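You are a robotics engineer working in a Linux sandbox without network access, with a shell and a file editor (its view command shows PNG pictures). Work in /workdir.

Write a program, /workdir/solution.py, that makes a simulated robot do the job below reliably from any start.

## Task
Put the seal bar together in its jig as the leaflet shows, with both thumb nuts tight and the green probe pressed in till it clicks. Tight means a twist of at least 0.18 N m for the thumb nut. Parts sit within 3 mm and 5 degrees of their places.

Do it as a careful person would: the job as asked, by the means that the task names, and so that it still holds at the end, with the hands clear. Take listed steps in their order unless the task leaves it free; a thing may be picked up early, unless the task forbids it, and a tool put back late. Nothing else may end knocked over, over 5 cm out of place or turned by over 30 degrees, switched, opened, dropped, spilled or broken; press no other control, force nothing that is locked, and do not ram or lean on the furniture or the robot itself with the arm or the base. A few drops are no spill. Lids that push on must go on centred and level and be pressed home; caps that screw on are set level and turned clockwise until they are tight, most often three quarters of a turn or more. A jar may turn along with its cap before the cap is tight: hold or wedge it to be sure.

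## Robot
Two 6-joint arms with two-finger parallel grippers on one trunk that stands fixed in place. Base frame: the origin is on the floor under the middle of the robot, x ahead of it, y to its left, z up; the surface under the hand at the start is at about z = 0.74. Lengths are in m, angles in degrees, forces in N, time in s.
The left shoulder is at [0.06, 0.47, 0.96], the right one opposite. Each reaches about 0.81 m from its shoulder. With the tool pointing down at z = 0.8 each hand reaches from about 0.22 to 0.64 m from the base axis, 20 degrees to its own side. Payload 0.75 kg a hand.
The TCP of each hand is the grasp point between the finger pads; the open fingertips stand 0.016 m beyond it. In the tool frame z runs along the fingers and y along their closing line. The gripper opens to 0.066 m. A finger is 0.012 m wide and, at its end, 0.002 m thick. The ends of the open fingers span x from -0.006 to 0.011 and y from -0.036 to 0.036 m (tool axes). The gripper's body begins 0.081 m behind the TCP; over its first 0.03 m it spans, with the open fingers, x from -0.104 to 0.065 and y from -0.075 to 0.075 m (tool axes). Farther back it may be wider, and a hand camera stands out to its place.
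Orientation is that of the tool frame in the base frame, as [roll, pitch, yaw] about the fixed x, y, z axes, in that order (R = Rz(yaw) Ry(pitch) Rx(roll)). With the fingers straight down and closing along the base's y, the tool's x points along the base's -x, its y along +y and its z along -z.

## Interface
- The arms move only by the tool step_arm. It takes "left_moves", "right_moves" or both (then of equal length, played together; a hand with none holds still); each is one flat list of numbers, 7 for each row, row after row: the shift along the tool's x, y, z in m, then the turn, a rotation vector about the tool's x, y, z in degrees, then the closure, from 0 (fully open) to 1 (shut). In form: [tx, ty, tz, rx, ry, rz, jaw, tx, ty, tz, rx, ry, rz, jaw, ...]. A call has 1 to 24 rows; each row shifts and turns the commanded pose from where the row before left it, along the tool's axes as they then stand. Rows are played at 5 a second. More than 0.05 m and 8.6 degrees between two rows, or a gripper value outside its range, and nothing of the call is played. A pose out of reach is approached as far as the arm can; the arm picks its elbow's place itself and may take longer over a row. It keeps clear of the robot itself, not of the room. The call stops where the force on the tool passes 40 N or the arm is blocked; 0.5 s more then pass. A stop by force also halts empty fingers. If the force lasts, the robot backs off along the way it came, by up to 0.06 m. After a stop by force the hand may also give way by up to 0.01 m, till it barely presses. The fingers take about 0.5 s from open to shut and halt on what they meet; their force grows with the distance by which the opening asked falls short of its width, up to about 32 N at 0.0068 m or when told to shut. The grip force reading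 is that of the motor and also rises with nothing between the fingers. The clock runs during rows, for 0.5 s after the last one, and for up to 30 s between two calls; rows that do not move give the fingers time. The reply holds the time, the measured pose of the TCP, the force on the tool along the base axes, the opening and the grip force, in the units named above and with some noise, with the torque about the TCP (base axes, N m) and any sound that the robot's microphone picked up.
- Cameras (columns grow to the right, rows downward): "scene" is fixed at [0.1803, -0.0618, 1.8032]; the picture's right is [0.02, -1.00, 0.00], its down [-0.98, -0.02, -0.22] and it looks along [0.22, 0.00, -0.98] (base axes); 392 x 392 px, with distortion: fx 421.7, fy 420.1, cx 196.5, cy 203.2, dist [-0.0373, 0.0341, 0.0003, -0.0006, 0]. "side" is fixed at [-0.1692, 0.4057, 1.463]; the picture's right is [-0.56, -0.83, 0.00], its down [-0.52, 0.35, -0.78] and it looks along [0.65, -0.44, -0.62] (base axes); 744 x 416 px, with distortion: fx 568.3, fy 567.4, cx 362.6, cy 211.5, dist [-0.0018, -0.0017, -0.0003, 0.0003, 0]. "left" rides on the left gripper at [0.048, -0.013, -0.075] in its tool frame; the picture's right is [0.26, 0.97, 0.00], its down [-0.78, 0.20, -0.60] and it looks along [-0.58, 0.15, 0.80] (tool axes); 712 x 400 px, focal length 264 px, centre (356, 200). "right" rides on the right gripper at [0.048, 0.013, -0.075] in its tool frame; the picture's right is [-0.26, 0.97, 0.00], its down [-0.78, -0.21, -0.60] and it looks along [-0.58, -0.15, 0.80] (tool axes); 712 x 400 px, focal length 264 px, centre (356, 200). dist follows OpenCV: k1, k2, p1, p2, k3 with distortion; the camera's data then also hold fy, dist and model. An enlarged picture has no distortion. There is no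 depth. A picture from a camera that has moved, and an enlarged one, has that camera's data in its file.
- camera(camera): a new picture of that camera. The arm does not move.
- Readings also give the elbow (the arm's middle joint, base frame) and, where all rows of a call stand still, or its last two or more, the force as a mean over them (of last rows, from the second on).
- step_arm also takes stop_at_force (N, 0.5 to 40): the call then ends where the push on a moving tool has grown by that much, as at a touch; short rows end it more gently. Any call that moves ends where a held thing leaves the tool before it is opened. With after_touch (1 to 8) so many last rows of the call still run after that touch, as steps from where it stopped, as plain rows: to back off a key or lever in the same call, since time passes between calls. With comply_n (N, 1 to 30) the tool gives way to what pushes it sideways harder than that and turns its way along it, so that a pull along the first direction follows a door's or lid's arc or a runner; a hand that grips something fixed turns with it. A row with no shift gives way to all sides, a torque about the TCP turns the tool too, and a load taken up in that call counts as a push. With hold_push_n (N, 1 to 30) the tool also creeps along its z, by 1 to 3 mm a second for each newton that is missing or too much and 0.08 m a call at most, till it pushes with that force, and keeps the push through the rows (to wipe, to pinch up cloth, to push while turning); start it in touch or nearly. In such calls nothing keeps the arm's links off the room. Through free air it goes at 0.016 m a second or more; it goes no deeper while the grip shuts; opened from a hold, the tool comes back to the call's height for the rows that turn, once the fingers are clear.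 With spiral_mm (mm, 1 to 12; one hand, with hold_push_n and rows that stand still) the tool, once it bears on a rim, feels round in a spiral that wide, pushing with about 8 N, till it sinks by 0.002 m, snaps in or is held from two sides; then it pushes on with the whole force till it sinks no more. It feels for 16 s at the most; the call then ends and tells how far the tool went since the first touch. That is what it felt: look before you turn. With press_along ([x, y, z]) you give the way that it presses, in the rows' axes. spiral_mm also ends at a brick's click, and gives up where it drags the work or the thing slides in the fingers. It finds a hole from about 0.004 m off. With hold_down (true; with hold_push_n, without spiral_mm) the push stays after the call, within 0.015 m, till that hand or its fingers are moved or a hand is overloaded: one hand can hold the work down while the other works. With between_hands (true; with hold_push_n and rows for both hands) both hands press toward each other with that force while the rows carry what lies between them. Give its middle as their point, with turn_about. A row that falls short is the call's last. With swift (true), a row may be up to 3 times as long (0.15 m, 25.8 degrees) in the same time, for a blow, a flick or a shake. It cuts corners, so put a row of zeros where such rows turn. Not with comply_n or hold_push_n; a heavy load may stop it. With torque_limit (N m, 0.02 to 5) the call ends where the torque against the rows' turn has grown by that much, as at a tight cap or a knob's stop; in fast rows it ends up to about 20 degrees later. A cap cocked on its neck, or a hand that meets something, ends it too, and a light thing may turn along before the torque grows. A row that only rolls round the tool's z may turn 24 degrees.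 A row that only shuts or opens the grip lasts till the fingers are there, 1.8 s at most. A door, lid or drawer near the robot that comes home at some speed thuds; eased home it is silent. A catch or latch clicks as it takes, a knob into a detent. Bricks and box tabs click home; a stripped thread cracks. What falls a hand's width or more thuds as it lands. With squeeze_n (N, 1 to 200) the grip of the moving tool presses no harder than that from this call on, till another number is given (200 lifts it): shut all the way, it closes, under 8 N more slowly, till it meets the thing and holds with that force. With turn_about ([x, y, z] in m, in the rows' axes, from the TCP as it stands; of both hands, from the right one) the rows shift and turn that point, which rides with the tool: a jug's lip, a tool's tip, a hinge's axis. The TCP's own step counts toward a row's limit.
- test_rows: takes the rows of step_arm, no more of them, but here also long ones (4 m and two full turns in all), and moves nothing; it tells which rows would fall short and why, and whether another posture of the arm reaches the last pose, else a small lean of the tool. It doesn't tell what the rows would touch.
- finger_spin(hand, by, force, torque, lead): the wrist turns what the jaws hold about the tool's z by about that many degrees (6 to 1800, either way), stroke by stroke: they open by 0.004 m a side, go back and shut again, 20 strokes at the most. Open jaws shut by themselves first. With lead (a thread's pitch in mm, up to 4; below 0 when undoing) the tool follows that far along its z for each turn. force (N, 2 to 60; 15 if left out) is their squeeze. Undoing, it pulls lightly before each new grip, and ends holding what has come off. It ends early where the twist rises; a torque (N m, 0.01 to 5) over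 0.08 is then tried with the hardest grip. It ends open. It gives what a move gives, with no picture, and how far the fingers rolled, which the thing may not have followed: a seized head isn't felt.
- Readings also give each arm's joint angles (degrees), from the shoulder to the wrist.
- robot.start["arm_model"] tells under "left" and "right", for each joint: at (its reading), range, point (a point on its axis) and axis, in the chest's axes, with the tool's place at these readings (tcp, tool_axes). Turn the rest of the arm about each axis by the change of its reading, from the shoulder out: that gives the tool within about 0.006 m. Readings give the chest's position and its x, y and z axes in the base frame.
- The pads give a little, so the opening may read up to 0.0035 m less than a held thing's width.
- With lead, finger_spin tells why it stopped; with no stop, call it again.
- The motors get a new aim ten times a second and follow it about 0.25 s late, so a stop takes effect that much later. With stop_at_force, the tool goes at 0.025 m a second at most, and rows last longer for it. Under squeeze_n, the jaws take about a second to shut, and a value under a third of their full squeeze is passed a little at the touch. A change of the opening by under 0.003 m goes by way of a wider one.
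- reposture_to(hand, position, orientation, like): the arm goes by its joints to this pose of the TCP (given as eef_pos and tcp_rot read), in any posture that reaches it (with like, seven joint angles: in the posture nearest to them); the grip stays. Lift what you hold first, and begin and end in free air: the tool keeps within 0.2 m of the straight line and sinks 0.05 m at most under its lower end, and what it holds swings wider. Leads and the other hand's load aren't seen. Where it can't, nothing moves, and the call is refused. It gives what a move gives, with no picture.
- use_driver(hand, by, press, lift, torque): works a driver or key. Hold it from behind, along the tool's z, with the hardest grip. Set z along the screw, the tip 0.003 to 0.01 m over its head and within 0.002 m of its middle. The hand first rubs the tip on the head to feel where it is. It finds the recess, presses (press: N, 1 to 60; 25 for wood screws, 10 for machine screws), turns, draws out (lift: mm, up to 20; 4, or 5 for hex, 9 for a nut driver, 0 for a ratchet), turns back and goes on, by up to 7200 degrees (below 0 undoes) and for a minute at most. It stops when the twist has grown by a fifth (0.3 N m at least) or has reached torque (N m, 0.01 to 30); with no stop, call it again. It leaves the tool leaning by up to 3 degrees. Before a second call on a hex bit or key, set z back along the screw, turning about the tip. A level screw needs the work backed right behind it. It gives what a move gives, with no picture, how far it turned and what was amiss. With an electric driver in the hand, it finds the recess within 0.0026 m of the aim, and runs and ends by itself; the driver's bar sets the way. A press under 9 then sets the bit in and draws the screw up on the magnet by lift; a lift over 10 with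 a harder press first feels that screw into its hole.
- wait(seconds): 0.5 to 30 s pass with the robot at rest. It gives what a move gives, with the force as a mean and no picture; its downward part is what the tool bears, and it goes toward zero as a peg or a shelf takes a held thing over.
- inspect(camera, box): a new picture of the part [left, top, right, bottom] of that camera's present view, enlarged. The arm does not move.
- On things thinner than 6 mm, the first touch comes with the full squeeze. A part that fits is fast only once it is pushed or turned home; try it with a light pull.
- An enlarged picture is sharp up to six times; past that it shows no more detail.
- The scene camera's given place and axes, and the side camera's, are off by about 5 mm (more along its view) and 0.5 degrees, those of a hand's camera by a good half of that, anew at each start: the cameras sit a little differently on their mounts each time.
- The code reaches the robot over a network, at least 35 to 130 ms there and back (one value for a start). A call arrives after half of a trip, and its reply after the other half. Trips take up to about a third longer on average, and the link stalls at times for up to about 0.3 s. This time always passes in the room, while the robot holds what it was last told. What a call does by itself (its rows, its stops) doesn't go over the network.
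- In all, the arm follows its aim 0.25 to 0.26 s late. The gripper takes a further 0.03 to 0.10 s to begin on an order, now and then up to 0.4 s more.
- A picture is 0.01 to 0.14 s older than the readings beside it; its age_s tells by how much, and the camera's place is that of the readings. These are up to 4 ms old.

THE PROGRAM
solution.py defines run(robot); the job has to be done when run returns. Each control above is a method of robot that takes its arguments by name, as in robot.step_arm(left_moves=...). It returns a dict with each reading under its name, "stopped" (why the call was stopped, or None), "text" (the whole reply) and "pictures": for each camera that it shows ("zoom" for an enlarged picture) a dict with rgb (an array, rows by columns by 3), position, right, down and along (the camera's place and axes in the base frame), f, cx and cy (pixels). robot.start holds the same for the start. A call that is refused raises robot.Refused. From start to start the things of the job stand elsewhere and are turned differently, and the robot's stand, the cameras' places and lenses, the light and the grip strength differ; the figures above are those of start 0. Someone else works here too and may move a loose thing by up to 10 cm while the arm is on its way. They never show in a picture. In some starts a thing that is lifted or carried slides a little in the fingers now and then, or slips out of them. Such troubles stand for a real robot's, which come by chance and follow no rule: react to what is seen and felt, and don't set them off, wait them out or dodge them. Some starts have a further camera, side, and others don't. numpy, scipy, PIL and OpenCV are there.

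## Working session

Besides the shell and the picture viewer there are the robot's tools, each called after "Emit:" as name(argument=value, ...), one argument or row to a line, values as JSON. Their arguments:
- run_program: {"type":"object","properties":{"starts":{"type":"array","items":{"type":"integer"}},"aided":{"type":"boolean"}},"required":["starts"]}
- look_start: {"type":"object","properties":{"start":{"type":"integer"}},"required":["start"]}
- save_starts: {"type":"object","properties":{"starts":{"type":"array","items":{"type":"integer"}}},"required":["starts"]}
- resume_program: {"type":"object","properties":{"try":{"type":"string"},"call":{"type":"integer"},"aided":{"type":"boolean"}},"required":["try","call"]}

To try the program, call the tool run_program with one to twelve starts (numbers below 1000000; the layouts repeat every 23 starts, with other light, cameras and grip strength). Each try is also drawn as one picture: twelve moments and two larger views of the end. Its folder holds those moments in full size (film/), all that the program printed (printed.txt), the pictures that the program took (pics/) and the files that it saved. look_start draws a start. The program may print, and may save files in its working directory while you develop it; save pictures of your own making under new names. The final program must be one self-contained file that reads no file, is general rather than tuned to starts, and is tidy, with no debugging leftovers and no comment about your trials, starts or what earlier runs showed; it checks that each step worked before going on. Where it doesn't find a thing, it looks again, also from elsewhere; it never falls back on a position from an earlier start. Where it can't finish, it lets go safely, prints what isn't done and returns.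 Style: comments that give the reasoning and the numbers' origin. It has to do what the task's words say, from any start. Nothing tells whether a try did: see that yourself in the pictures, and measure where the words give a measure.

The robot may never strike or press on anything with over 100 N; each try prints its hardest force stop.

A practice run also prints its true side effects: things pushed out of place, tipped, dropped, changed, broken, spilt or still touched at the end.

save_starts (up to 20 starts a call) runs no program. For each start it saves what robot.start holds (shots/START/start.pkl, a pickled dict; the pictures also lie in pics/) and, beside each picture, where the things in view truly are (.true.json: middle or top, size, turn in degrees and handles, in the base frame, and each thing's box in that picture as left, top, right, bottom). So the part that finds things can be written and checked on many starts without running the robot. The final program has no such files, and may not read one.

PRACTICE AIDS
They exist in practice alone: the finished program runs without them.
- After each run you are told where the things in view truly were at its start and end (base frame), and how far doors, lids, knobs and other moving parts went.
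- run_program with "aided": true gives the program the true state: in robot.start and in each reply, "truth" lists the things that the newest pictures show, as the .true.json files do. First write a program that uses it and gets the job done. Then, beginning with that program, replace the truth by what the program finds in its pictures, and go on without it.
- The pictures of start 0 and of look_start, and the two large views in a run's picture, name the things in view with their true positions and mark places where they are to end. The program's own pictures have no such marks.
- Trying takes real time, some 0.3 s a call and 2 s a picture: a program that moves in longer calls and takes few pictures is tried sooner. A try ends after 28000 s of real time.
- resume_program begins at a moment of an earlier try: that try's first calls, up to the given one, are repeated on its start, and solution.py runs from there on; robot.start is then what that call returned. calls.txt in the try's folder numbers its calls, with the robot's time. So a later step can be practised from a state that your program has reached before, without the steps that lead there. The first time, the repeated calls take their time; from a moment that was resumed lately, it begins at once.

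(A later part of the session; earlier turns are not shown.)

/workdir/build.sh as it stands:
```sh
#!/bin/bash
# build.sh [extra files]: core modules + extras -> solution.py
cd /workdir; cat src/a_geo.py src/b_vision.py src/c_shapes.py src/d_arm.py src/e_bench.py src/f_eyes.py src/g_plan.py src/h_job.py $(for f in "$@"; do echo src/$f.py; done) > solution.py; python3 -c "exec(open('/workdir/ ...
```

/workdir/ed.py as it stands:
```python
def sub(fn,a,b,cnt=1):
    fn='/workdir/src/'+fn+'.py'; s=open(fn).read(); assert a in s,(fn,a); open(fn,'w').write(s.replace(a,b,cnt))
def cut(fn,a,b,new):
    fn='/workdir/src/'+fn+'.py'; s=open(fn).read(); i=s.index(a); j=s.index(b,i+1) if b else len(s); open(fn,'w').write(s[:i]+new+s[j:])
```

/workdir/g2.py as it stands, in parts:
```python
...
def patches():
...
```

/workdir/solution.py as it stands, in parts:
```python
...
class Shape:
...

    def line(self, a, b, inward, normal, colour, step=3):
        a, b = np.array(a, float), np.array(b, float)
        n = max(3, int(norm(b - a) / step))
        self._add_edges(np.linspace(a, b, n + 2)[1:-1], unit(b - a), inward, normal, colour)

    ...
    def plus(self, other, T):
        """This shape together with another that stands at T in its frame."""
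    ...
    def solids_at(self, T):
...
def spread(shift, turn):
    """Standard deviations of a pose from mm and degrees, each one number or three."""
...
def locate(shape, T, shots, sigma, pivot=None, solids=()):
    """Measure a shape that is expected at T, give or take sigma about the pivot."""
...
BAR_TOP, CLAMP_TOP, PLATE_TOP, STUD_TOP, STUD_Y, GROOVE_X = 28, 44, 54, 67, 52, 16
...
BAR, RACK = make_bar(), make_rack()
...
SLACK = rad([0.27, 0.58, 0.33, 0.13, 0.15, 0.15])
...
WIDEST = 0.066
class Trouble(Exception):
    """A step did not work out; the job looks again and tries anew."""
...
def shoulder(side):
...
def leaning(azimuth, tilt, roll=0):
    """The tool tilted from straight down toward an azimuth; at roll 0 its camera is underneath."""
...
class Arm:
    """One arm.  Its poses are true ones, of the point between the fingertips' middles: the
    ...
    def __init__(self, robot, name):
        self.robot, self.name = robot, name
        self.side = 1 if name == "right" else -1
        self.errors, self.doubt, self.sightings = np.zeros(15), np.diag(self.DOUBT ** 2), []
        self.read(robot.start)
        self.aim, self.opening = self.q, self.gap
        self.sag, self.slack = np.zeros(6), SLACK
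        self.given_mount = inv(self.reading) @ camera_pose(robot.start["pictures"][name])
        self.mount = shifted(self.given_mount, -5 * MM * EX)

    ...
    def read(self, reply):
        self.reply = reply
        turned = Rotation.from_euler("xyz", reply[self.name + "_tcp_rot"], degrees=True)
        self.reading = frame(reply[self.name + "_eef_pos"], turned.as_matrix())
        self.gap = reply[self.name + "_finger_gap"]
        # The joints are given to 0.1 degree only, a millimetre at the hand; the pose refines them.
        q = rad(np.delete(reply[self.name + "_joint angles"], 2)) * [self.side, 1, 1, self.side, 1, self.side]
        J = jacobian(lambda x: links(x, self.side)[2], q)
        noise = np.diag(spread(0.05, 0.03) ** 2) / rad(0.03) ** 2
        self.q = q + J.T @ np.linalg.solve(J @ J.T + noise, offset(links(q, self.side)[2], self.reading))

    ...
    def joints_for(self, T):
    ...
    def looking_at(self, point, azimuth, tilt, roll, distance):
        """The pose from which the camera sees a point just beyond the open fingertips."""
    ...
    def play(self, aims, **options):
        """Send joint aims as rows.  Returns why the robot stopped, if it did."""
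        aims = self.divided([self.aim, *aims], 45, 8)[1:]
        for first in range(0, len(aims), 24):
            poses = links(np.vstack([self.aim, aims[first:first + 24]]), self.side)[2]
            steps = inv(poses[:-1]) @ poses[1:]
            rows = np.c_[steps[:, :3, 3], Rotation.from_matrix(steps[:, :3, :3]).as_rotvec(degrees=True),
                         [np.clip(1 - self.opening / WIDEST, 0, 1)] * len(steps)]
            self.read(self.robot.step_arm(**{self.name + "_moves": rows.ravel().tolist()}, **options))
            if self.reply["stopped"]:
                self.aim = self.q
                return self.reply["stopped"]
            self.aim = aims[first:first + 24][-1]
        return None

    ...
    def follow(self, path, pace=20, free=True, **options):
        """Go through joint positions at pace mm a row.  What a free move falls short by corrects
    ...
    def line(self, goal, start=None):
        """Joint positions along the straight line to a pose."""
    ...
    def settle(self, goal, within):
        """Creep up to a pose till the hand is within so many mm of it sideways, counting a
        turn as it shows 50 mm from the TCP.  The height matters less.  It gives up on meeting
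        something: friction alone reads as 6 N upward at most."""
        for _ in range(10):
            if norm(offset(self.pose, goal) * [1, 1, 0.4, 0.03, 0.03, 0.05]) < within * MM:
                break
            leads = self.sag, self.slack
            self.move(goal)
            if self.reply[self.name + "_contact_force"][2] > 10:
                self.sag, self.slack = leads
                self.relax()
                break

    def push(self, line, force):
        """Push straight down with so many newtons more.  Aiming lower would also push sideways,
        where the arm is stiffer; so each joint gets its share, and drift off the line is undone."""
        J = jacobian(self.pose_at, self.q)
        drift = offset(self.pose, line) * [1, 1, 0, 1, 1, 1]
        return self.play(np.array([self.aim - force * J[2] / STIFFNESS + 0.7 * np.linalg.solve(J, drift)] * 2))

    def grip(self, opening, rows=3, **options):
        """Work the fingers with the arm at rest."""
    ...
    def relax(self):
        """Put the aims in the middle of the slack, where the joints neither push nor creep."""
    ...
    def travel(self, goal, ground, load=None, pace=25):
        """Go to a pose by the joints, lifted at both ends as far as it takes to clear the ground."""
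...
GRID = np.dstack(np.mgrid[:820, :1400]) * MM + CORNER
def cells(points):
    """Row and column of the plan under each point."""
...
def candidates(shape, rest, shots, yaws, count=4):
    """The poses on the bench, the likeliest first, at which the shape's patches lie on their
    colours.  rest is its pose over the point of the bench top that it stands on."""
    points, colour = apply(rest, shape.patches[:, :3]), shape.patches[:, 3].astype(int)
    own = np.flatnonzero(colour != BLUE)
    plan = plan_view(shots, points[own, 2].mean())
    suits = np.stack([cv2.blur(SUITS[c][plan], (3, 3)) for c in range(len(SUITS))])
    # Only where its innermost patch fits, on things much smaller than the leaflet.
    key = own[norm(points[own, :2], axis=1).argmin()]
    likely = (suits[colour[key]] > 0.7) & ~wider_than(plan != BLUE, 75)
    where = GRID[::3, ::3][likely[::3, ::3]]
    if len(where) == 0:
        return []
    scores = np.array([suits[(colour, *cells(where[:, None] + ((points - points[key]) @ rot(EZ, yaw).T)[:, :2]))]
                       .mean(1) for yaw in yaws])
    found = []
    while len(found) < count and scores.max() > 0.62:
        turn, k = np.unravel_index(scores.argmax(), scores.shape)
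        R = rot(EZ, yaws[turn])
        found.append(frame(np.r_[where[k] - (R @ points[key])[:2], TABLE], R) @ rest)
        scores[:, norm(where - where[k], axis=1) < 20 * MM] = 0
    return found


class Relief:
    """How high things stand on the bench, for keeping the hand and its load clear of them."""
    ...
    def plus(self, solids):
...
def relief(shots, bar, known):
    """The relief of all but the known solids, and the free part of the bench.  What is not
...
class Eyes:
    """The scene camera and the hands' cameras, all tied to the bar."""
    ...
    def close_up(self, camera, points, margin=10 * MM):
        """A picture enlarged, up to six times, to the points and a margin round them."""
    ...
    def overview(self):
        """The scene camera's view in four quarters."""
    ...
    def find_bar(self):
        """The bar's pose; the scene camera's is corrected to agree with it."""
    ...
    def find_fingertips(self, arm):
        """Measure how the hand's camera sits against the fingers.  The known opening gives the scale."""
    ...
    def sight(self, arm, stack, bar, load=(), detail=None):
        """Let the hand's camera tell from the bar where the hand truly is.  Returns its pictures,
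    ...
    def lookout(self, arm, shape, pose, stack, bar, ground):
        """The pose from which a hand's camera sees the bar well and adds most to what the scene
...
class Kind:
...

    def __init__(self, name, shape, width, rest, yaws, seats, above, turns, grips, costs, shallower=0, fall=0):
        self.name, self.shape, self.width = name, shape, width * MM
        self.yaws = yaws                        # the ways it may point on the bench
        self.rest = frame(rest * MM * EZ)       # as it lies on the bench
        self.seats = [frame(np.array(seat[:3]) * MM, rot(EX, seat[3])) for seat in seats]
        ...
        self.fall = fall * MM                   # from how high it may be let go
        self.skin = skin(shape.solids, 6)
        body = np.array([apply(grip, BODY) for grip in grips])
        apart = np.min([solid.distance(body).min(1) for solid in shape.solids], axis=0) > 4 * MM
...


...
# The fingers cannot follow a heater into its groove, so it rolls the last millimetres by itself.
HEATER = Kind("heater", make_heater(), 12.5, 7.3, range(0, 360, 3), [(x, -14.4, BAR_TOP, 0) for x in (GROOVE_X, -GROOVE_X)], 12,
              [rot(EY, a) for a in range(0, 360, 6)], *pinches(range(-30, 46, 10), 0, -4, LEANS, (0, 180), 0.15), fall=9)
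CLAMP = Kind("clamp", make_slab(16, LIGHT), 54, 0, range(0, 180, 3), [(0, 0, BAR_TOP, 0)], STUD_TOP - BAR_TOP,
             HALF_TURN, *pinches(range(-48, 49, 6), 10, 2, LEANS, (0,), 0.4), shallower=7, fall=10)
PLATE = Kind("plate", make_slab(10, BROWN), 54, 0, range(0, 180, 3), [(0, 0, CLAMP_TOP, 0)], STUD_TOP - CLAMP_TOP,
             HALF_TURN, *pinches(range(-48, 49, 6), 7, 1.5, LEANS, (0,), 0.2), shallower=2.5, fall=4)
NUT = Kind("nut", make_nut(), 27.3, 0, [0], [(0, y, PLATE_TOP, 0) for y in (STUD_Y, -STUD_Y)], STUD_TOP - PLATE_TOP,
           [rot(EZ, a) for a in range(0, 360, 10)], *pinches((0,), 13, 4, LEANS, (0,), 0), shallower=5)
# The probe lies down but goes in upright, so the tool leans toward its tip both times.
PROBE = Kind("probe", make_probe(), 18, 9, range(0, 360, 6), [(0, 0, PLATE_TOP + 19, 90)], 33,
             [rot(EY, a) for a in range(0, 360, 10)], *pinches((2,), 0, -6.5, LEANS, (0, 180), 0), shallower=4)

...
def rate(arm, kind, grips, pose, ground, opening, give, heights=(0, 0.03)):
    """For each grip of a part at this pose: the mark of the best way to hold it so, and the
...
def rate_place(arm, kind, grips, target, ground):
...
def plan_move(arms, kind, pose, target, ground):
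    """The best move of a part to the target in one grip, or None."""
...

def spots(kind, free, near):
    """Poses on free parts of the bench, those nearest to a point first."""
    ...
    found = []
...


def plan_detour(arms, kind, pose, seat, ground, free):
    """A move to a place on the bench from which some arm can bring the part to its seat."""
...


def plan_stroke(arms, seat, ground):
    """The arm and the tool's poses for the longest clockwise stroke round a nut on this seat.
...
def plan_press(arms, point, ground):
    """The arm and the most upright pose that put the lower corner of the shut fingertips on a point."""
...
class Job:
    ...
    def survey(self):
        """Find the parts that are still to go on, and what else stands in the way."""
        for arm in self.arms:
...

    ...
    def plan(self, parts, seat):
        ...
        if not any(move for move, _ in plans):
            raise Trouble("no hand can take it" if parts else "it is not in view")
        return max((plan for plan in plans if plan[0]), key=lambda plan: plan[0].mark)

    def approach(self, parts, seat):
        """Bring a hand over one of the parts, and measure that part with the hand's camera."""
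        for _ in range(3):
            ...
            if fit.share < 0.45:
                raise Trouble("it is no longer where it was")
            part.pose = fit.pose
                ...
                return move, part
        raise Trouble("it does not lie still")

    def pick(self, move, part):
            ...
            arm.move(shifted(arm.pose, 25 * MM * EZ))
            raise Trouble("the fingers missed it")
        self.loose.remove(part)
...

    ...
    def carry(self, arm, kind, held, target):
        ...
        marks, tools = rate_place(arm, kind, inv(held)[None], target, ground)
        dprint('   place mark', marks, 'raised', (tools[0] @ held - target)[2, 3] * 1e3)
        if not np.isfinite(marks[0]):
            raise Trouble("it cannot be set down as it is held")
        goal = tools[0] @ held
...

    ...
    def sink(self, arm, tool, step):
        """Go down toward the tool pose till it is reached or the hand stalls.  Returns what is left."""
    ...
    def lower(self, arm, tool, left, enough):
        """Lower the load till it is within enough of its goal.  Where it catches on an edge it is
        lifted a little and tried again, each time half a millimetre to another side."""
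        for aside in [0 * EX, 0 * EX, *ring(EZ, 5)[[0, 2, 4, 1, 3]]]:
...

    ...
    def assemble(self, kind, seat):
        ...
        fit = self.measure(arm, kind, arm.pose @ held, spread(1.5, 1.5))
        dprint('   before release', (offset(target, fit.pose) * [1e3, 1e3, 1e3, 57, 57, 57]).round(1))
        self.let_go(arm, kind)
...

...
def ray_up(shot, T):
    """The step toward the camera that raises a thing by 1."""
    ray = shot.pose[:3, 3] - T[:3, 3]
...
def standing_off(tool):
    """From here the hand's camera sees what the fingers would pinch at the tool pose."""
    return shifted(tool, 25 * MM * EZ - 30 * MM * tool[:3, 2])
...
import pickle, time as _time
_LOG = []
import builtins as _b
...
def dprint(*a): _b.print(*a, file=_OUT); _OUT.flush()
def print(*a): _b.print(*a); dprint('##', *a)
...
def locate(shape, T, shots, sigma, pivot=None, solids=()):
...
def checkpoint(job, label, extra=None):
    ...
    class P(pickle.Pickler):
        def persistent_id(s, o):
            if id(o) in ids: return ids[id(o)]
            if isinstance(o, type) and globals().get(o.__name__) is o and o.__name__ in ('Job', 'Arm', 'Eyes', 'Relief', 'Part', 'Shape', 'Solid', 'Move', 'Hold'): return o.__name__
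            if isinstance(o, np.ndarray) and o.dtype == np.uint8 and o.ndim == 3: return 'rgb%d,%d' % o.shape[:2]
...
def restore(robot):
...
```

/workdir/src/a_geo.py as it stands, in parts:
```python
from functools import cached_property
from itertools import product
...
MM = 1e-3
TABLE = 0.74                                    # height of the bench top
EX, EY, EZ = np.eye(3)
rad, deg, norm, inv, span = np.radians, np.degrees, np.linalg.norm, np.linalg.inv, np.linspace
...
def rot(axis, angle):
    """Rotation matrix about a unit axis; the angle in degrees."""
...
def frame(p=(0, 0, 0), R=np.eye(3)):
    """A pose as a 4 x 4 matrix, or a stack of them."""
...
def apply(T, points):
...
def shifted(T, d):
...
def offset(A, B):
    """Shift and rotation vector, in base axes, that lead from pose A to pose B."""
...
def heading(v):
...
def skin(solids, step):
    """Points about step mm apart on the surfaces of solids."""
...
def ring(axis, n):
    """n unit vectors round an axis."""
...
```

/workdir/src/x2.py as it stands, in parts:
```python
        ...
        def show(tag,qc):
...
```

```bash
cd /workdir && mkdir -p bak && cp -r src bak/src_1300 && python3 - <<'EOF'
from ed import *
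sub('g_plan',"def __init__(self, name, shape, width, rest, yaws, seats, above, turns, grips, costs, shallower=0, fall=0):",
 "def __init__(self, name, shape, width, rest, yaws, seats, above, turns, grips, costs, shallower=0, fall=0, proud=0):")
sub('g_plan',"        self.skin = skin(shape.solids, 6)\n","        self.proud = proud * MM                 # how high it stands till it is turned or pressed home\n        self.skin = skin(shape.solids, 6)\n")
sub('g_plan',"(x, -14.4, BAR_TOP, 0)","(x, -13.9, BAR_TOP, 0)")
sub('g_plan',"(0,), 0), shallower=5)","(0,), 0), shallower=5, proud=6)")
sub('g_plan',"(0, 180), 0), shallower=4)","(0, 180), 0), shallower=5.7, proud=14)")
sub('g_plan',"def spots(",'''def can_take(arms, kind, pose, ground):
    opening = min(WIDEST, kind.width + 6 * MM)
    return any(np.isfinite(rate(arm, kind, kind.grips, pose, ground, opening, kind.shallower)[0].max()) for arm in arms)


def spots(''')
sub('g_plan','''    found = []
    for spot in spots(kind, free, np.array([0.4, 0.5 * seat[1, 3]]))[:150]:
''','''    found = []
    for spot in spots(kind, free, seat)[:250] if can_take(arms, kind, pose, ground) else ():
''')
cut('g_plan','def spots(','def plan_detour','''def spots(kind, free, seat):
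    """Poses on free parts of the bench; first those in front of the bar, where both arms reach."""
    room = cv2.distanceTransform(free.astype(np.uint8), cv2.DIST_L2, 5) * MM
    found = []
    for (x, y), yaw in product(GRID[::30, ::30][room[::30, ::30] > 0.03], [a for a in kind.yaws if a % 30 == 0]):
        T = frame((x, y, TABLE), rot(EZ, yaw)) @ kind.rest
        if room[cells(apply(T, kind.skin))].min() > 20 * MM:
            found.append(T)
    return sorted(found, key=lambda T: norm(T[:2, 3] - (min(0.4, seat[0, 3] - 0.12), 0.5 * seat[1, 3])))


''')
sub('d_arm',"        self.sag, self.slack = np.zeros(6), SLACK\n","        self.sag, self.slack = np.zeros(6), SLACK\n        self.heard = \"\"\n")
sub('d_arm',"        self.gap = reply[self.name + \"_finger_gap\"]\n","""        self.gap = reply[self.name + "_finger_gap"]
        # Friction blurs these two by 6 N and 0.2 N m; the sideways forces it drowns.
        self.upthrust, self.twist = reply[self.name + "_contact_force"][2], reply[self.name + "_moment"][2]
""")
sub('d_arm','''            if self.reply["stopped"]:''','''            self.heard += "".join(line for line in self.reply["text"].splitlines() if line.startswith("heard"))
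            if self.reply["stopped"]:''')
sub('d_arm','self.reply[self.name + "_contact_force"][2] > 10','self.upthrust > 10')
sub('d_arm','''It gives up on meeting
        something: friction alone reads as 6 N upward at most."""''','''It gives up on meeting something."""''')
sub('d_arm',"    def push(self","""    def sink(self, tool, step):
        \"\"\"Go down toward the tool pose till it is reached or the hand stalls.  Returns what is left.\"\"\"
        stalls, left, leads = 0, self.pose[2, 3] - tool[2, 3], (self.sag, self.slack)
        while stalls < 3 and left > 0.7 * MM and self.upthrust < 8:
            goal = shifted(tool, max(left - step * MM, 0) * EZ)
            if self.room(self.joints_for(goal)) < -0.7:
                break
            self.move(goal, 3)
            before, left = left, self.pose[2, 3] - tool[2, 3]
            stalls = stalls + 1 if before - left < 0.6 * MM else 0
            # What the hand falls short by against a thing says nothing about its joints.
            leads = leads if stalls else (self.sag, self.slack)
            dprint('      sink', show(tool, self.pose), self.upthrust)
        self.sag, self.slack = leads
        return left

    def push(self""")
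sub('dbg',"_LOG = []","""def show(A, B): return (offset(A, B) * [1e3, 1e3, 1e3, 57.3, 57.3, 57.3]).round(1)
_LOG = []""")
sub('dbg',"'Move', 'Hold')","'Move', 'Load')")
EOF
cat > src/h_job.py <<'EOF'


# ---------------------------------------------------------------- the job

RACK_SEAT = 20 * MM                             # height of a heater's axis in the rack
STROKE_OPENING = 0.04


class Part:
    """A part that is not on its seat yet.  It must rise so far to be clear of what it lies on."""

    def __init__(self, kind, pose, rise=25 * MM):
        self.kind, self.pose, self.rise = kind, pose, rise

    def solids(self):
        return self.kind.shape.solids_at(self.pose)


class Load:
    """A part in a hand; held is its pose in the tool's frame."""

    def __init__(self, arm, kind, held):
        self.arm, self.kind, self.held = arm, kind, held

    @property
    def pose(self):
        return self.arm.pose @ self.held

    def tool_for(self, pose, up=0):
        return shifted(pose, up * EZ) @ inv(self.held)


def ray_up(shot, T):
    """The step toward the camera that raises a thing by 1."""
    ray = shot.pose[:3, 3] - T[:3, 3]
    return ray / ray[2]


def standing_off(tool):
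    """From here the hand's camera sees what the fingers would pinch at the tool pose."""
    return shifted(tool, 25 * MM * EZ - 30 * MM * tool[:3, 2])


def misfit(kind, target, pose):
    """How a part lies against its target, in mm and degrees, whichever way round it may be."""
    miss = min((offset(target @ turn, pose) for turn in kind.turns), key=lambda miss: norm(miss[3:]))
    return np.r_[miss[:3] / MM, deg(miss[3:]) * [1, kind is not HEATER, kind not in (NUT, PROBE)]]


class Job:
    def __init__(self, robot):
        self.robot = robot
        self.arms = [Arm(robot, name) for name in ("left", "right")]
        self.eyes = Eyes(robot, {arm.name: arm for arm in self.arms})
        self.unplaced = [(kind, seat) for kind in (HEATER, CLAMP, PLATE, NUT, PROBE) for seat in kind.seats]
        self.stack = BAR                        # the bar with all that is on it
        self.bar = self.rack = self.free = None
        self.loose = []
        self.load = None
        self.at_bar = None                      # where the part in work was last known over the bar
        self.stray = None                       # that part, if it lies on the bar but not on its seat
        # Till the bench has been seen, all on it is taken to be a hand's width high.
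        self.bench = Relief(np.full(GRID.shape[:2], TABLE + 0.1, np.float32))

    # -- what lies where

    def solids(self, but=None):
        if self.bar is None:
            return []
        rack = [] if self.rack is None else RACK.solids_at(self.rack)
        return self.stack.solids_at(self.bar) + rack + [s for p in self.loose if p is not but for s in p.solids()]

    def ground(self, but=None):
        return self.bench.plus(self.solids(but))

    def other(self, arm):
        return self.arms[arm is self.arms[0]]

    def parked(self, arm):
        return norm(arm.pose[:3, 3] - (0.27, -0.47 * arm.side, 1.03)) < 0.04

    def park(self, *arms):
        """Take hands out of the scene camera's view of the parts, the higher one first."""
        for arm in sorted(arms, key=lambda arm: -arm.pose[2, 3]):
            if not self.parked(arm):
                ground = self.ground().plus(self.other(arm).solids() * (self.bar is not None))
                arm.travel(frame((0.27, -0.47 * arm.side, 1.03), leaning(0, 0)), ground, pace=35)

    def find(self, kind, count, camera, shots):
        """Add parts of a kind that lie on the bench to the loose ones, till there are so many."""
        for guess in candidates(kind.shape, kind.rest, shots, kind.yaws, count + 7):
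            found = [part for part in self.loose if part.kind is kind]
            if len(found) >= count:
                break
            if kind is HEATER and self.rack is not None and norm((guess - self.rack)[:2, 3]) < 0.06:
                guess = shifted(guess, (RACK_SEAT - kind.rest[2, 3]) * ray_up(shots[0], guess))
            if min(s.distance(np.r_[guess[:2, 3], TABLE + 5 * MM]) for s in BAR.solids_at(self.bar)) < 2 * MM:
                continue
            shot = self.eyes.close_up(camera, apply(guess, kind.shape.patches[:, :3]))
            # The plate often leans on a rest.
            sigma = spread((4, 4, 0.5), (7, 7, 3)) if kind is PLATE else spread((3, 3, 0.1), (0.1, 0.1, 3))
            fit = locate(kind.shape, shifted(guess, 4 * MM * ray_up(shot, guess) * (kind is PLATE)), [shot], sigma)
            new = all(norm((fit.pose - part.pose)[:3, 3]) > 12 * MM for part in found)
            if new and fit.share > (0.25 if kind is PROBE else 0.48):
                self.loose.append(Part(kind, fit.pose))

    def survey(self):
        """Find the parts that are still to go on, and what else stands in the way."""
        self.park(*self.arms)
        shots = self.eyes.overview()
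        self.rack = None
        for guess in candidates(RACK, frame(), shots, range(0, 180, 4), 1):
            self.rack = locate(RACK, guess, shots, spread((3, 3, 0.1), (0.1, 0.1, 3))).pose
        kinds = [kind for kind, _ in self.unplaced]
        self.loose = [self.stray] if self.stray else []
        for kind in dict.fromkeys(kinds):
            self.find(kind, kinds.count(kind), "scene", shots)
        self.bench, self.free = relief(shots, self.bar, self.solids())
        dprint('SURVEY', [(p.kind.name, ((p.pose - self.bar)[:3, 3] / MM).round().tolist()) for p in self.loose])

    def look_round(self, kind):
        """Seek a part with the hands' cameras, where the scene camera does not see it."""
        for arm, (ahead, aside) in product(self.arms, ((0.06, 0.05), (0, 0.28), (-0.14, 0.1))):
            point = self.bar[:3, 3] + (ahead, -aside * arm.side, 0)
            pose = arm.looking_at(point, heading(point - shoulder(arm.side)), 25, 0, 0.3)
            if all(part.kind is not kind for part in self.loose) and arm.room(arm.joints_for(pose)) > 0:
                self.park(self.other(arm))
                arm.opening = WIDEST
                arm.travel(pose, self.ground())
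                self.find(kind, 1, arm.name, [self.eyes.shot(arm.name)])

    def begin(self):
        """Find everything, and let each arm learn its errors by looking at the bar from several
        postures, the first ones well clear of everything."""
        self.park(*self.arms)
        if self.bar is None:
            self.bar = self.eyes.find_bar()
        self.survey()
        middle, ground = apply(self.bar, [0, -0.014, 0.03]), self.ground()
        for arm in self.arms:
            if not any(self.eyes.find_fingertips(arm) for _ in range(2)):
                dprint('NO FINGERTIPS')
                print("The", arm.name, "hand's camera is taken to sit as given.")
            azimuth = heading(middle - shoulder(arm.side))
            for aside, tilt, roll, distance in ((0, 30, 0, 0.3), (0, 30, 0, 0.24), (30, 45, 0, 0.22), (-25, 40, 60, 0.2),
                                                (30, 35, 140, 0.2), (30, 35, -140, 0.2), (-20, 30, -70, 0.2)):
                pose = arm.looking_at(middle, azimuth + aside * arm.side, tilt, roll, distance)
                if arm.room(arm.joints_for(pose)) > 0:
                    arm.travel(pose, ground)
                    self.eyes.sight(arm, self.stack, self.bar)
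            self.park(arm)
            if len(arm.sightings) < 2:
                raise Trouble("the " + arm.name + " hand's camera does not make out the bar")

    # -- picking up

    def plan(self, parts, seat, direct):
        """The part to take next and its move: if direct, to the seat where one grip gets it
        there; else to a better place on the bench."""
        plans = [(plan_move(self.arms, p.kind, p.pose, seat, self.ground(p)), p) for p in parts if direct]
        if not any(move for move, _ in plans):
            plans = [(plan_detour(self.arms, p.kind, p.pose, seat, self.ground(p), self.free), p) for p in parts]
        if not any(move for move, _ in plans):
            raise Trouble("no hand can take it" if parts else "it is not in view")
        return max((plan for plan in plans if plan[0]), key=lambda plan: plan[0].mark)

    def approach(self, parts, seat, direct):
        """Bring a hand over one of the parts, and measure that part with the hand's camera."""
        for _ in range(4):
            move, part = self.plan(parts, seat, direct)
            arm, kind, expected = move.arm, part.kind, part.pose
            self.park(self.other(arm))
            arm.opening = move.opening
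            arm.travel(standing_off(move.pick), self.ground())
            shot = self.eyes.close_up(arm.name, apply(expected, kind.skin), 15 * MM)
            tilt = 6 if kind is PLATE else 0.7
            fit = locate(kind.shape, expected, [shot], spread((4, 4, 3 if kind is PLATE else 1.5), (tilt, tilt, 3)),
                         solids=self.solids(part))
            if fit.share < 0.45:
                raise Trouble("it is no longer where it was")
            part.pose = fit.pose
            move.pick = fit.pose @ inv(expected) @ move.pick
            # The room round the fingers was judged for the expected pose.
            if (abs(offset(expected, fit.pose)) < spread((6, 6, 2.5), (2, 2, 5))).all():
                return move, part
        raise Trouble("it does not lie still")

    def pick(self, parts, seat, direct=True):
        """Pinch one of the parts and lift it.  Returns where it is to go."""
        move, part = self.approach(parts, seat, direct)
        arm, kind = move.arm, part.kind
        dprint('MOVE', kind.name, arm.name, round(move.mark), 'direct' if move.target is seat else move.target[:3, 3], deg(arm.joints_for(move.pick)).round(), inv(part.pose) @ move.pick[:, 3])
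        arm.settle(shifted(move.pick, 20 * MM * EZ), 1.5)
        arm.move(move.pick, 5, free=False)
        arm.settle(move.pick, 1.2)
        arm.relax()
        dprint('   at pick', show(move.pick, arm.pose), arm.upthrust)
        held = inv(arm.pose) @ part.pose
        arm.grip(0, 5)
        dprint('   gap', arm.gap, 'held', held[:3, 3] * 1e3)
        if not -4.5 * MM < arm.gap - kind.width < 2 * MM:
            raise Trouble("the fingers missed it")
        self.loose.remove(part)
        self.stray = None if part is self.stray else self.stray
        self.load = Load(arm, kind, shifted(held, -held[1, 3] * EY))
        arm.move(shifted(arm.pose, part.rise * EZ), 5)
        self.look_at_load()
        return move.target

    def look_at_load(self):
        """Measure the part in the fingers: it can slide between the pads and swivel on them."""
        arm, kind = self.load.arm, self.load.kind
        if arm.gap < kind.width - 4.5 * MM:
            raise Trouble("it slipped out")
        shot = self.eyes.close_up(arm.name, apply(self.load.pose, kind.skin))
        shot.pose = inv(arm.pose) @ shot.pose
        fits = []
        for slide, swivel in ((2, 4), (5, 12)):
            if not fits or fits[0].share < 0.6:
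                sigma = spread((slide, 0.7, slide), (1.5, swivel, 1.5))
                fits.append(locate(kind.shape, self.load.held, [shot], sigma, 10 * MM * EZ))
        self.load.held = max(fits, key=lambda fit: fit.found).pose

    # -- putting down

    def carry(self, target):
        """Bring the load over the target.  Returns the lowest pose to which the hand can take it."""
        load, ground = self.load, self.ground()
        marks, tools = rate_place(load.arm, load.kind, inv(load.held)[None], target, ground)
        dprint('   place mark', marks, 'raised', (tools[0] @ load.held - target)[2, 3] * 1e3)
        if not np.isfinite(marks[0]):
            raise Trouble("it cannot be set down as it is held")
        goal = tools[0] @ load.held
        up = target[2, 3] + load.kind.above + 12 * MM - goal[2, 3]
        load.arm.travel(load.tool_for(goal, up), ground, apply(load.held, load.kind.skin), pace=15)
        self.look_at_load()
        return goal

    def let_go(self, arm):
        """Open the fingers a little and draw them away, first straight up."""
        self.load = None
        arm.relax()
        arm.grip(min(WIDEST, arm.gap + 8 * MM), 4)
        there = arm.pose
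        arm.move(shifted(there, 20 * MM * EZ), 5)
        if arm.room(arm.joints_for(standing_off(there))) > 0:
            arm.move(standing_off(there))

    def put_down(self, spot):
        """Lay the load on the bench."""
        goal, load = self.carry(spot), self.load
        load.arm.settle(load.tool_for(goal, 10 * MM), 2)
        load.arm.sink(load.tool_for(goal, -5 * MM), 4)
        self.let_go(load.arm)

    def make_room(self):
        """Move those parts now that the growing stack would put out of the hands' reach."""
        for _ in range(len(self.unplaced)):
            self.survey()
            stack, doomed = [], []
            for kind, seat in self.unplaced:
                doomed += [(part, self.bar @ seat) for part in self.loose if part.kind is kind
                           and not can_take(self.arms, kind, part.pose, self.ground(part).plus(stack))
                           and can_take(self.arms, kind, part.pose, self.ground(part))]
                stack += kind.shape.solids_at(self.bar @ seat)
            if not doomed:
                return
            self.put_down(self.pick([doomed[0][0]], doomed[0][1], direct=False))

    # -- fitting a part to the bar

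    def watch(self, watcher, kind, pose):
        """Bring a free hand to where it sees a part at the bar."""
        ground = self.ground().plus(self.other(watcher).solids() + kind.shape.solids_at(pose))
        watcher.opening = WIDEST
        watcher.travel(self.eyes.lookout(watcher, kind.shape, pose, self.stack, self.bar, ground), ground)
        watcher.relax()

    def measure(self, kind, pose, doubt):
        """Measure a part at the bar, to be expected within so many mm and degrees, with the
        scene camera and those of the hands that are out."""
        points, load = apply(pose, kind.skin), kind.shape.solids_at(pose)
        shots = []
        for arm in self.arms:
            if not self.parked(arm):
                far = norm(arm.pose[:3, 3] - pose[:3, 3]) > 0.09
                detail = points if far and kind in (NUT, PROBE) else None
                shots += self.eyes.sight(arm, self.stack, self.bar, load, detail)[-1:]
        if not shots:
            raise Trouble("the hands' cameras do not make out the bar")
        shots.append(self.eyes.close_up("scene", points))
        fits = []
        for wider in (1, 3):
            if not fits or fits[0].share < 0.5:
                sigma = wider * spread(doubt, doubt)
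                fits.append(locate(kind.shape, pose, shots, sigma, solids=self.stack.solids_at(self.bar)))
        return max(fits, key=lambda fit: fit.found)

    def measure_load(self):
        """Measure the load against the bar.  Returns by how much it is not where it was thought."""
        load = self.load
        load.arm.relax()
        fit, thought = self.measure(load.kind, load.pose, 1.5), load.pose
        if fit.share < 0.35:
            raise Trouble("the cameras do not make it out in the hand")
        load.held, self.at_bar = inv(load.arm.pose) @ fit.pose, fit.pose
        return norm((fit.pose - thought)[:3, 3])

    def lower(self, goal, left, enough):
        """Lower the load till it is within enough of its goal.  Where it catches on an edge it is
        lifted a little and tried again, each time half a millimetre to another side."""
        arm = self.load.arm
        for aside in [0 * EX, 0 * EX, *ring(EZ, 5)[[0, 2, 4, 1, 3]]]:
            aim = shifted(self.load.tool_for(goal), 0.6 * MM * aside)
            arm.settle(shifted(aim, (left + 2.5 * MM) * EZ), 0.5)
            left = arm.sink(aim, 3)
            if left < enough:
                return True
            dprint('   CAUGHT', left * 1e3)
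        return False

    def insert(self, target):
        """Set the load on its seat, and let go once the cameras show it there."""
        load = self.load
        arm, kind = load.arm, load.kind
        for _ in range(3):
            goal = self.carry(target)
            self.at_bar = load.pose
            clear = target[2, 3] + kind.above - goal[2, 3]
            self.watch(self.other(arm), kind, load.pose)
            for up in (9, 4, 4, 4):
                arm.settle(load.tool_for(goal, clear + up * MM), 1)
                moved = self.measure_load()
                dprint('   over', misfit(kind, target, load.pose).round(1))
                if up == 4 and moved < 1.5 * MM:
                    break
            checkpoint(self, kind.name + '_over')
            goal = shifted(goal, max(0, kind.proud - MM) * EZ)
            lowest = (goal - target)[2, 3]
            enough = 3 * MM if kind is HEATER else max(kind.proud, kind.fall) + 2.5 * MM - lowest
            if self.lower(goal, target[2, 3] + kind.above - goal[2, 3], enough):
                # Studs and holes guide the others.  A heater falls free, and has 1 mm of play lengthwise.
                for _ in range(4 if kind is HEATER else 1):
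                    self.measure_load()
                    miss = misfit(kind, target, load.pose)
                    dprint('   before release', miss.round(1))
                    bounds = (1.5, 0.6, 12, 2, 2, 1.2) if kind is HEATER else (3, 3, (lowest + enough) / MM + 2, 6, 6, 3)
                    if (abs(miss) < bounds).all():
                        return self.let_go(arm)
                    if kind is HEATER:
                        arm.settle(load.tool_for(goal, 1.5 * MM), 0.5)
            arm.move(shifted(arm.pose, (target[2, 3] + kind.above + 12 * MM - load.pose[2, 3]) * EZ), 5)
            self.park(self.other(arm))
            self.look_at_load()
        raise Trouble("it does not go on")

    def touch(self, point, solids):
        """Set shut fingertips on a point on top of the solids, with the other hand watching."""
        ground = self.ground().plus(solids)
        arm, tool = plan_press(self.arms, point, ground)
        self.park(self.other(arm))
        arm.opening = 0
        arm.travel(shifted(tool, 25 * MM * EZ), ground)
        self.eyes.sight(arm, self.stack, self.bar, solids)
        arm.settle(shifted(tool, 5 * MM * EZ), 1)
        arm.sink(shifted(tool, -4 * MM * EZ), 2)
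        return arm, tool

    def look_at_seat(self, kind, pose):
        """Measure a part that no hand holds."""
        out = [arm for arm in self.arms if not self.parked(arm)]
        if len(out) < 2:
            self.watch(self.other(out[0]) if out else self.arms[int(pose[1, 3] < 0)], kind, pose)
        return self.measure(kind, pose, 2)

    def check(self, kind, target):
        """See that a part has come to rest on its seat."""
        target = shifted(target, kind.proud * EZ)
        for _ in range(5):
            fit = self.look_at_seat(kind, target)
            miss = misfit(kind, target, fit.pose)
            dprint('SEATED', kind.name, miss.round(1), round(fit.share, 2))
            near = fit.share > 0.42 and (abs(miss) < (2.5, 5 if kind is HEATER else 2.5, 14 if kind is PROBE else 3, 4, 4, 3)).all()
            if not near:
                break
            # A heater that is 1 mm off lengthwise has an end 3 mm high; a fingertip draws it in.
            if kind is not HEATER or miss[2] + 90 * abs(rad(miss[3])) < 2.2:
                return fit.pose
            arm, tool = self.touch(apply(fit.pose, [0, 0.014, 0]) + 6.25 * MM * EZ, kind.shape.solids_at(fit.pose))
            arm.move(shifted(arm.pose, -(miss[1] + 2 * np.sign(miss[1])) * MM * EY - 5 * MM * EZ), 1, free=False)
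            arm.move(shifted(arm.pose, 30 * MM * EZ), 5)
        if not near:
            fit = max(fit, self.measure(kind, self.at_bar, 3), key=lambda fit: fit.found)
        self.at_bar = None
        if fit.share > 0.5:
            self.stray = Part(kind, fit.pose, max(25 * MM, target[2, 3] + kind.above + 5 * MM - fit.pose[2, 3]))
        raise Trouble("it is not on its seat")

    def place(self):
        """Put the next part on the bar."""
        kind, seat = self.unplaced[0]
        target = self.bar @ seat
        for _ in range(4 if self.at_bar is None else 0):
            self.survey()
            self.look_round(kind)
            parts = [self.stray] if self.stray else [part for part in self.loose if part.kind is kind]
            destination = self.pick(parts, target)
            if destination is target:
                self.insert(target)
                break
            self.put_down(destination)
        if self.at_bar is None:
            raise Trouble("no grip gets it to the bar")
        self.check(kind, target)
        self.at_bar = None
        del self.unplaced[0]
        if not kind.proud:
            self.stack = self.stack.plus(kind.shape, seat)

    # -- turning and pressing home

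    def feel_twist(self, arm, path):
        """Turn the nut slowly, 4 degrees at a time, and return the greatest twist that it bore.
        The same steps with open fingers show the joints' own friction.  The fingers open while
        still wound up, for a hand that springs back would undo the nut."""
        readings = []
        for opening in (STROKE_OPENING, 0):
            arm.follow(path[:1], 25)
            arm.follow(path[1:2], 25)
            arm.grip(opening, 4)
            readings.append([])
            for k, q in enumerate(path[2:]):
                arm.follow([q], 25, free=False)
                readings[-1].append(arm.twist - (readings[0][k] if opening == 0 else 0))
                if opening == 0 and readings[1][-1] > 0.36:
                    break
        dprint('   twist', np.round(readings[0], 2), np.round(readings[1], 2))
        arm.grip(STROKE_OPENING, 4)
        return max(readings[1])

    def tighten(self, seat):
        """Run a nut down its six turns of 1 mm, stroke by stroke, till it bears 0.27 N m:
        the 0.18 asked for and twice the readings' scatter."""
        target = self.bar @ seat
        ground = self.ground()
        arm, tools = plan_stroke(self.arms, target, ground)
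        dprint('STROKE', arm.name, len(tools) * 4, deg(arm.joints_for(tools[[0, -1]])).round().tolist())
        self.park(self.other(arm))
        arm.opening = STROKE_OPENING
        standing = NUT.shape.solids_at(shifted(target, NUT.proud * EZ))
        for tool in tools[-1], tools[0]:
            arm.travel(shifted(tool, 30 * MM * EZ), ground.plus(standing))
            self.eyes.sight(arm, self.stack, self.bar, standing)
        arm.move(tools[0], 5)
        path, turns = arm.joints_for(tools), 0
        while True:
            arm.grip(0)
            if not -4.5 * MM < arm.gap - NUT.width < 2 * MM:
                raise Trouble("the fingers missed the nut")
            stopped = arm.follow(path[1:], 25, free=False, torque_limit=0.3)
            turns += 4 * norm(path - arm.q, axis=1).argmin() / 360
            dprint('   stroke', round(turns, 2), arm.twist, arm.gap, show(tools[-1], arm.pose), bool(stopped))
            arm.grip(STROKE_OPENING)
            arm.follow(path[:norm(path - arm.q, axis=1).argmin() + 1][::-1], 25)
            if (stopped or turns > 6.5) and self.feel_twist(arm, path[:12]) > 0.27:
                break
            if turns > 9:
                raise Trouble("the nut does not get tight")
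            turns += 0.1 * bool(stopped)
            arm.follow(path[:norm(path - arm.q, axis=1).argmin() + 1][::-1], 25)
        self.let_go(arm)
        self.confirm(NUT, seat)

    def press(self, seat):
        """Press the probe home from above: in the pinch it would swivel and jam.  It snaps at about 10 N."""
        target = self.bar @ seat
        fit = self.look_at_seat(PROBE, shifted(target, PROBE.proud / 2 * EZ))
        pose = shifted(target, (fit.pose - target)[2, 3] * EZ)
        arm, tool = self.touch(apply(pose, [0, 0.014, 0]), PROBE.shape.solids_at(pose))
        while arm.upthrust < (16 if "snap" in arm.heard else 32) and arm.pose[2, 3] > tool[2, 3] - 25 * MM:
            if arm.push(tool, 1.5) or deg(abs(arm.aim - arm.q).max()) > 9:
                break
            dprint('   push', show(tool, arm.pose), arm.upthrust)
        arm.move(shifted(tool, 25 * MM * EZ), 5)
        self.confirm(PROBE, seat)

    def confirm(self, kind, seat):
        fit = self.look_at_seat(kind, self.bar @ seat)
        miss = misfit(kind, self.bar @ seat, fit.pose)
        dprint('HOME', kind.name, miss.round(1), round(fit.share, 2))
        if fit.share < 0.42 or (abs(miss) > (2.5, 2.5, 2, 4, 4, 4)).any():
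            raise Trouble("it is not all the way down")
        self.stack = self.stack.plus(kind.shape, seat)

    # -- the whole

    def withdraw(self):
        """Lay down what a hand holds, and take both hands away."""
        load = self.load
        if load and load.arm.gap > load.kind.width - 4.5 * MM:
            if self.at_bar is not None:
                top = (self.bar @ self.unplaced[0][1])[2, 3] + load.kind.above + 12 * MM
                load.arm.move(shifted(load.arm.pose, max(0, top - load.pose[2, 3]) * EZ), 5)
                self.at_bar = None
            self.park(self.other(load.arm))
            ground = self.ground()
            for spot in spots(load.kind, self.free, self.bar):
                if np.isfinite(rate_place(load.arm, load.kind, inv(load.held)[None], spot, ground)[0][0]):
                    self.put_down(spot)
                    break
            else:
                raise Trouble("there is no place to lay it down")
        self.load = None
        for arm in self.arms:
            if arm.pose[2, 3] < TABLE + 0.1:
                self.let_go(arm)
        self.park(*self.arms)

    def attempt(self, name, step, tries=6):
        for tried in range(tries):
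            try:
                if tried:
                    self.withdraw()
                step()
                return True
            except (Trouble, self.robot.Refused) as trouble:
                print(f"While {name}: {trouble}")
                checkpoint(self, 'trouble')
        return False

    def work(self, first=0):
        steps = [("finding the parts", self.begin), ("making room", self.make_room)]
        for kind in (HEATER, CLAMP, PLATE, NUT, PROBE):
            for seat in kind.seats:
                steps.append(("fitting a " + kind.name, self.place))
                if kind is NUT:
                    steps.append(("tightening a nut", partial(self.tighten, seat)))
        steps.append(("pressing the probe in", partial(self.press, PROBE.seats[0])))
        for done, (name, step) in enumerate(steps):
            if done < first: continue  # dprint
            self.done = done; checkpoint(self, 'step%d' % done)
            if not self.attempt(name, step):
                print("Not done:", ", ".join(name for name, _ in steps[done:]))
                break
        else:
            print("The seal bar is put together.")
        self.attempt("taking the hands away", self.withdraw)


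def run(robot):
    Job(robot).work()
EOF
sed -i 's/from functools import cached_property/from functools import cached_property, partial/' src/a_geo.py
cat > src/r0.py <<'EOF'

def run(robot):
    job, x = restore(robot)
    job.work(job.done)
EOF
./build.sh dbg && python3 -m pyflakes solution.py 2>/dev/null | head; grep -n "Refused" src/*.py
```

```text
src/dbg.py:45:    def __init__(s, robot, n=0): s._r, s.n, s.start = robot, n, robot.start; s.Refused = robot.Refused
src/h_job.py:526:            except (Trouble, self.robot.Refused) as trouble:
```

```bash
cd /workdir && python3 - <<'EOF'
from ed import *
cut('h_job','def misfit(','class Job','')
sub('h_job','    def other(self, arm):','''    def misfit(self, kind, target, pose):
        """How a part lies against its target, whichever way round: mm and degrees in the bar's axes."""
        target, pose = inv(self.bar) @ target, inv(self.bar) @ pose
        miss = min((offset(target @ turn, pose) for turn in kind.turns), key=lambda miss: norm(miss[3:]))
        return np.r_[miss[:3] / MM, deg(miss[3:]) * [1, kind is not HEATER, kind not in (NUT, PROBE)]]

    def other(self, arm):''')
s=open('src/h_job.py').read()
import re
s=re.sub(r'(?<![\w.])(?<!def )misfit\(','self.misfit(',s); open('src/h_job.py','w').write(s)
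sub('h_job',"        self.bar = self.rack","        self.standing = []                      # a nut or the probe that is on it but not yet home\n        self.bar = self.rack")
sub('h_job',"        return self.stack.solids_at(self.bar) + rack + [s for p in self.loose if p is not but for s in p.solids()]",
"""        loose = [solid for part in self.loose if part is not but for solid in part.solids()]
        return self.stack.solids_at(self.bar) + self.standing + rack + loose""")
sub('h_job',"""        if not kind.proud:
            self.stack""","""        if kind.proud:
            self.standing = kind.shape.solids_at(shifted(target, kind.proud * EZ))
        else:
            self.stack""")
sub('h_job',"""            raise Trouble("it is not all the way down")
        self.stack = self.stack.plus(kind.shape, seat)""","""            raise Trouble("it is not all the way down")
        self.stack, self.standing = self.stack.plus(kind.shape, seat), []""")
sub('h_job',"""        standing = NUT.shape.solids_at(shifted(target, NUT.proud * EZ))
""","")
sub('h_job',"ground.plus(standing))\n            self.eyes.sight(arm, self.stack, self.bar, standing)","ground)\n            self.eyes.sight(arm, self.stack, self.bar, self.standing)")
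sub('h_job','''on top of the solids, with the other hand watching."""''','''on top of the solids."""''')
sub('h_job',"""        arm.move(shifted(there, 20 * MM * EZ), 5)
        if arm.room(arm.joints_for(standing_off(there))) > 0:
            arm.move(standing_off(there))
""","""        for pose in shifted(there, 25 * MM * EZ), standing_off(there):
            if arm.room(arm.line(pose)).min() > -3:
                arm.move(pose, 6)
""")
sub('h_job',"            if arm.pose[2, 3] < TABLE + 0.1:\n","            if arm.pose[2, 3] < TABLE + 0.14:\n")
sub('h_job',"arm.settle(load.tool_for(goal, 1.5 * MM), 0.5)","arm.settle(load.tool_for(goal, (load.pose - goal)[2, 3] + MM), 0.5)")
sub('h_job',"* MM * EY - 5 * MM * EZ)","* MM * self.bar[:3, 1] - 5 * MM * EZ)")
sub('h_job',"""            arm.follow(path[:1], 25)
            arm.follow(path[1:2], 25)""","""            arm.retrace(path)
            arm.follow(path[1:2], 25)""")
sub('h_job',"""            arm.follow(path[:norm(path - arm.q, axis=1).argmin() + 1][::-1], 25)
            if (stopped or turns > 6.5) and self.feel_twist(arm, path[:12]) > 0.27:""","""            if (stopped or turns > 6.5) and self.feel_twist(arm, path) > 0.27:""")
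sub('h_job',"            arm.follow(path[:norm(path - arm.q, axis=1).argmin() + 1][::-1], 25)\n","            arm.retrace(path)\n")
sub('h_job',"enumerate(path[2:])","enumerate(path[2:12])")
sub('h_job',"4 * norm(path - arm.q, axis=1).argmin() / 360","4 * arm.index_on(path) / 360")
sub('d_arm',"    def line(self","""    def index_on(self, path):
        return norm(path - self.q, axis=1).argmin()

    def retrace(self, path):
        \"\"\"Go back to the beginning of a path that the arm is on.\"\"\"
        self.follow(path[self.index_on(path)::-1], 25)

    def line(self""")
EOF
./build.sh dbg && grep -n "misfit" solution.py | head -3
```

```text
1298:    def misfit(self, kind, target, pose):
1562:                dprint('   over', self.misfit(kind, target, load.pose).round(1))
1573:                    miss = self.misfit(kind, target, load.pose)
```

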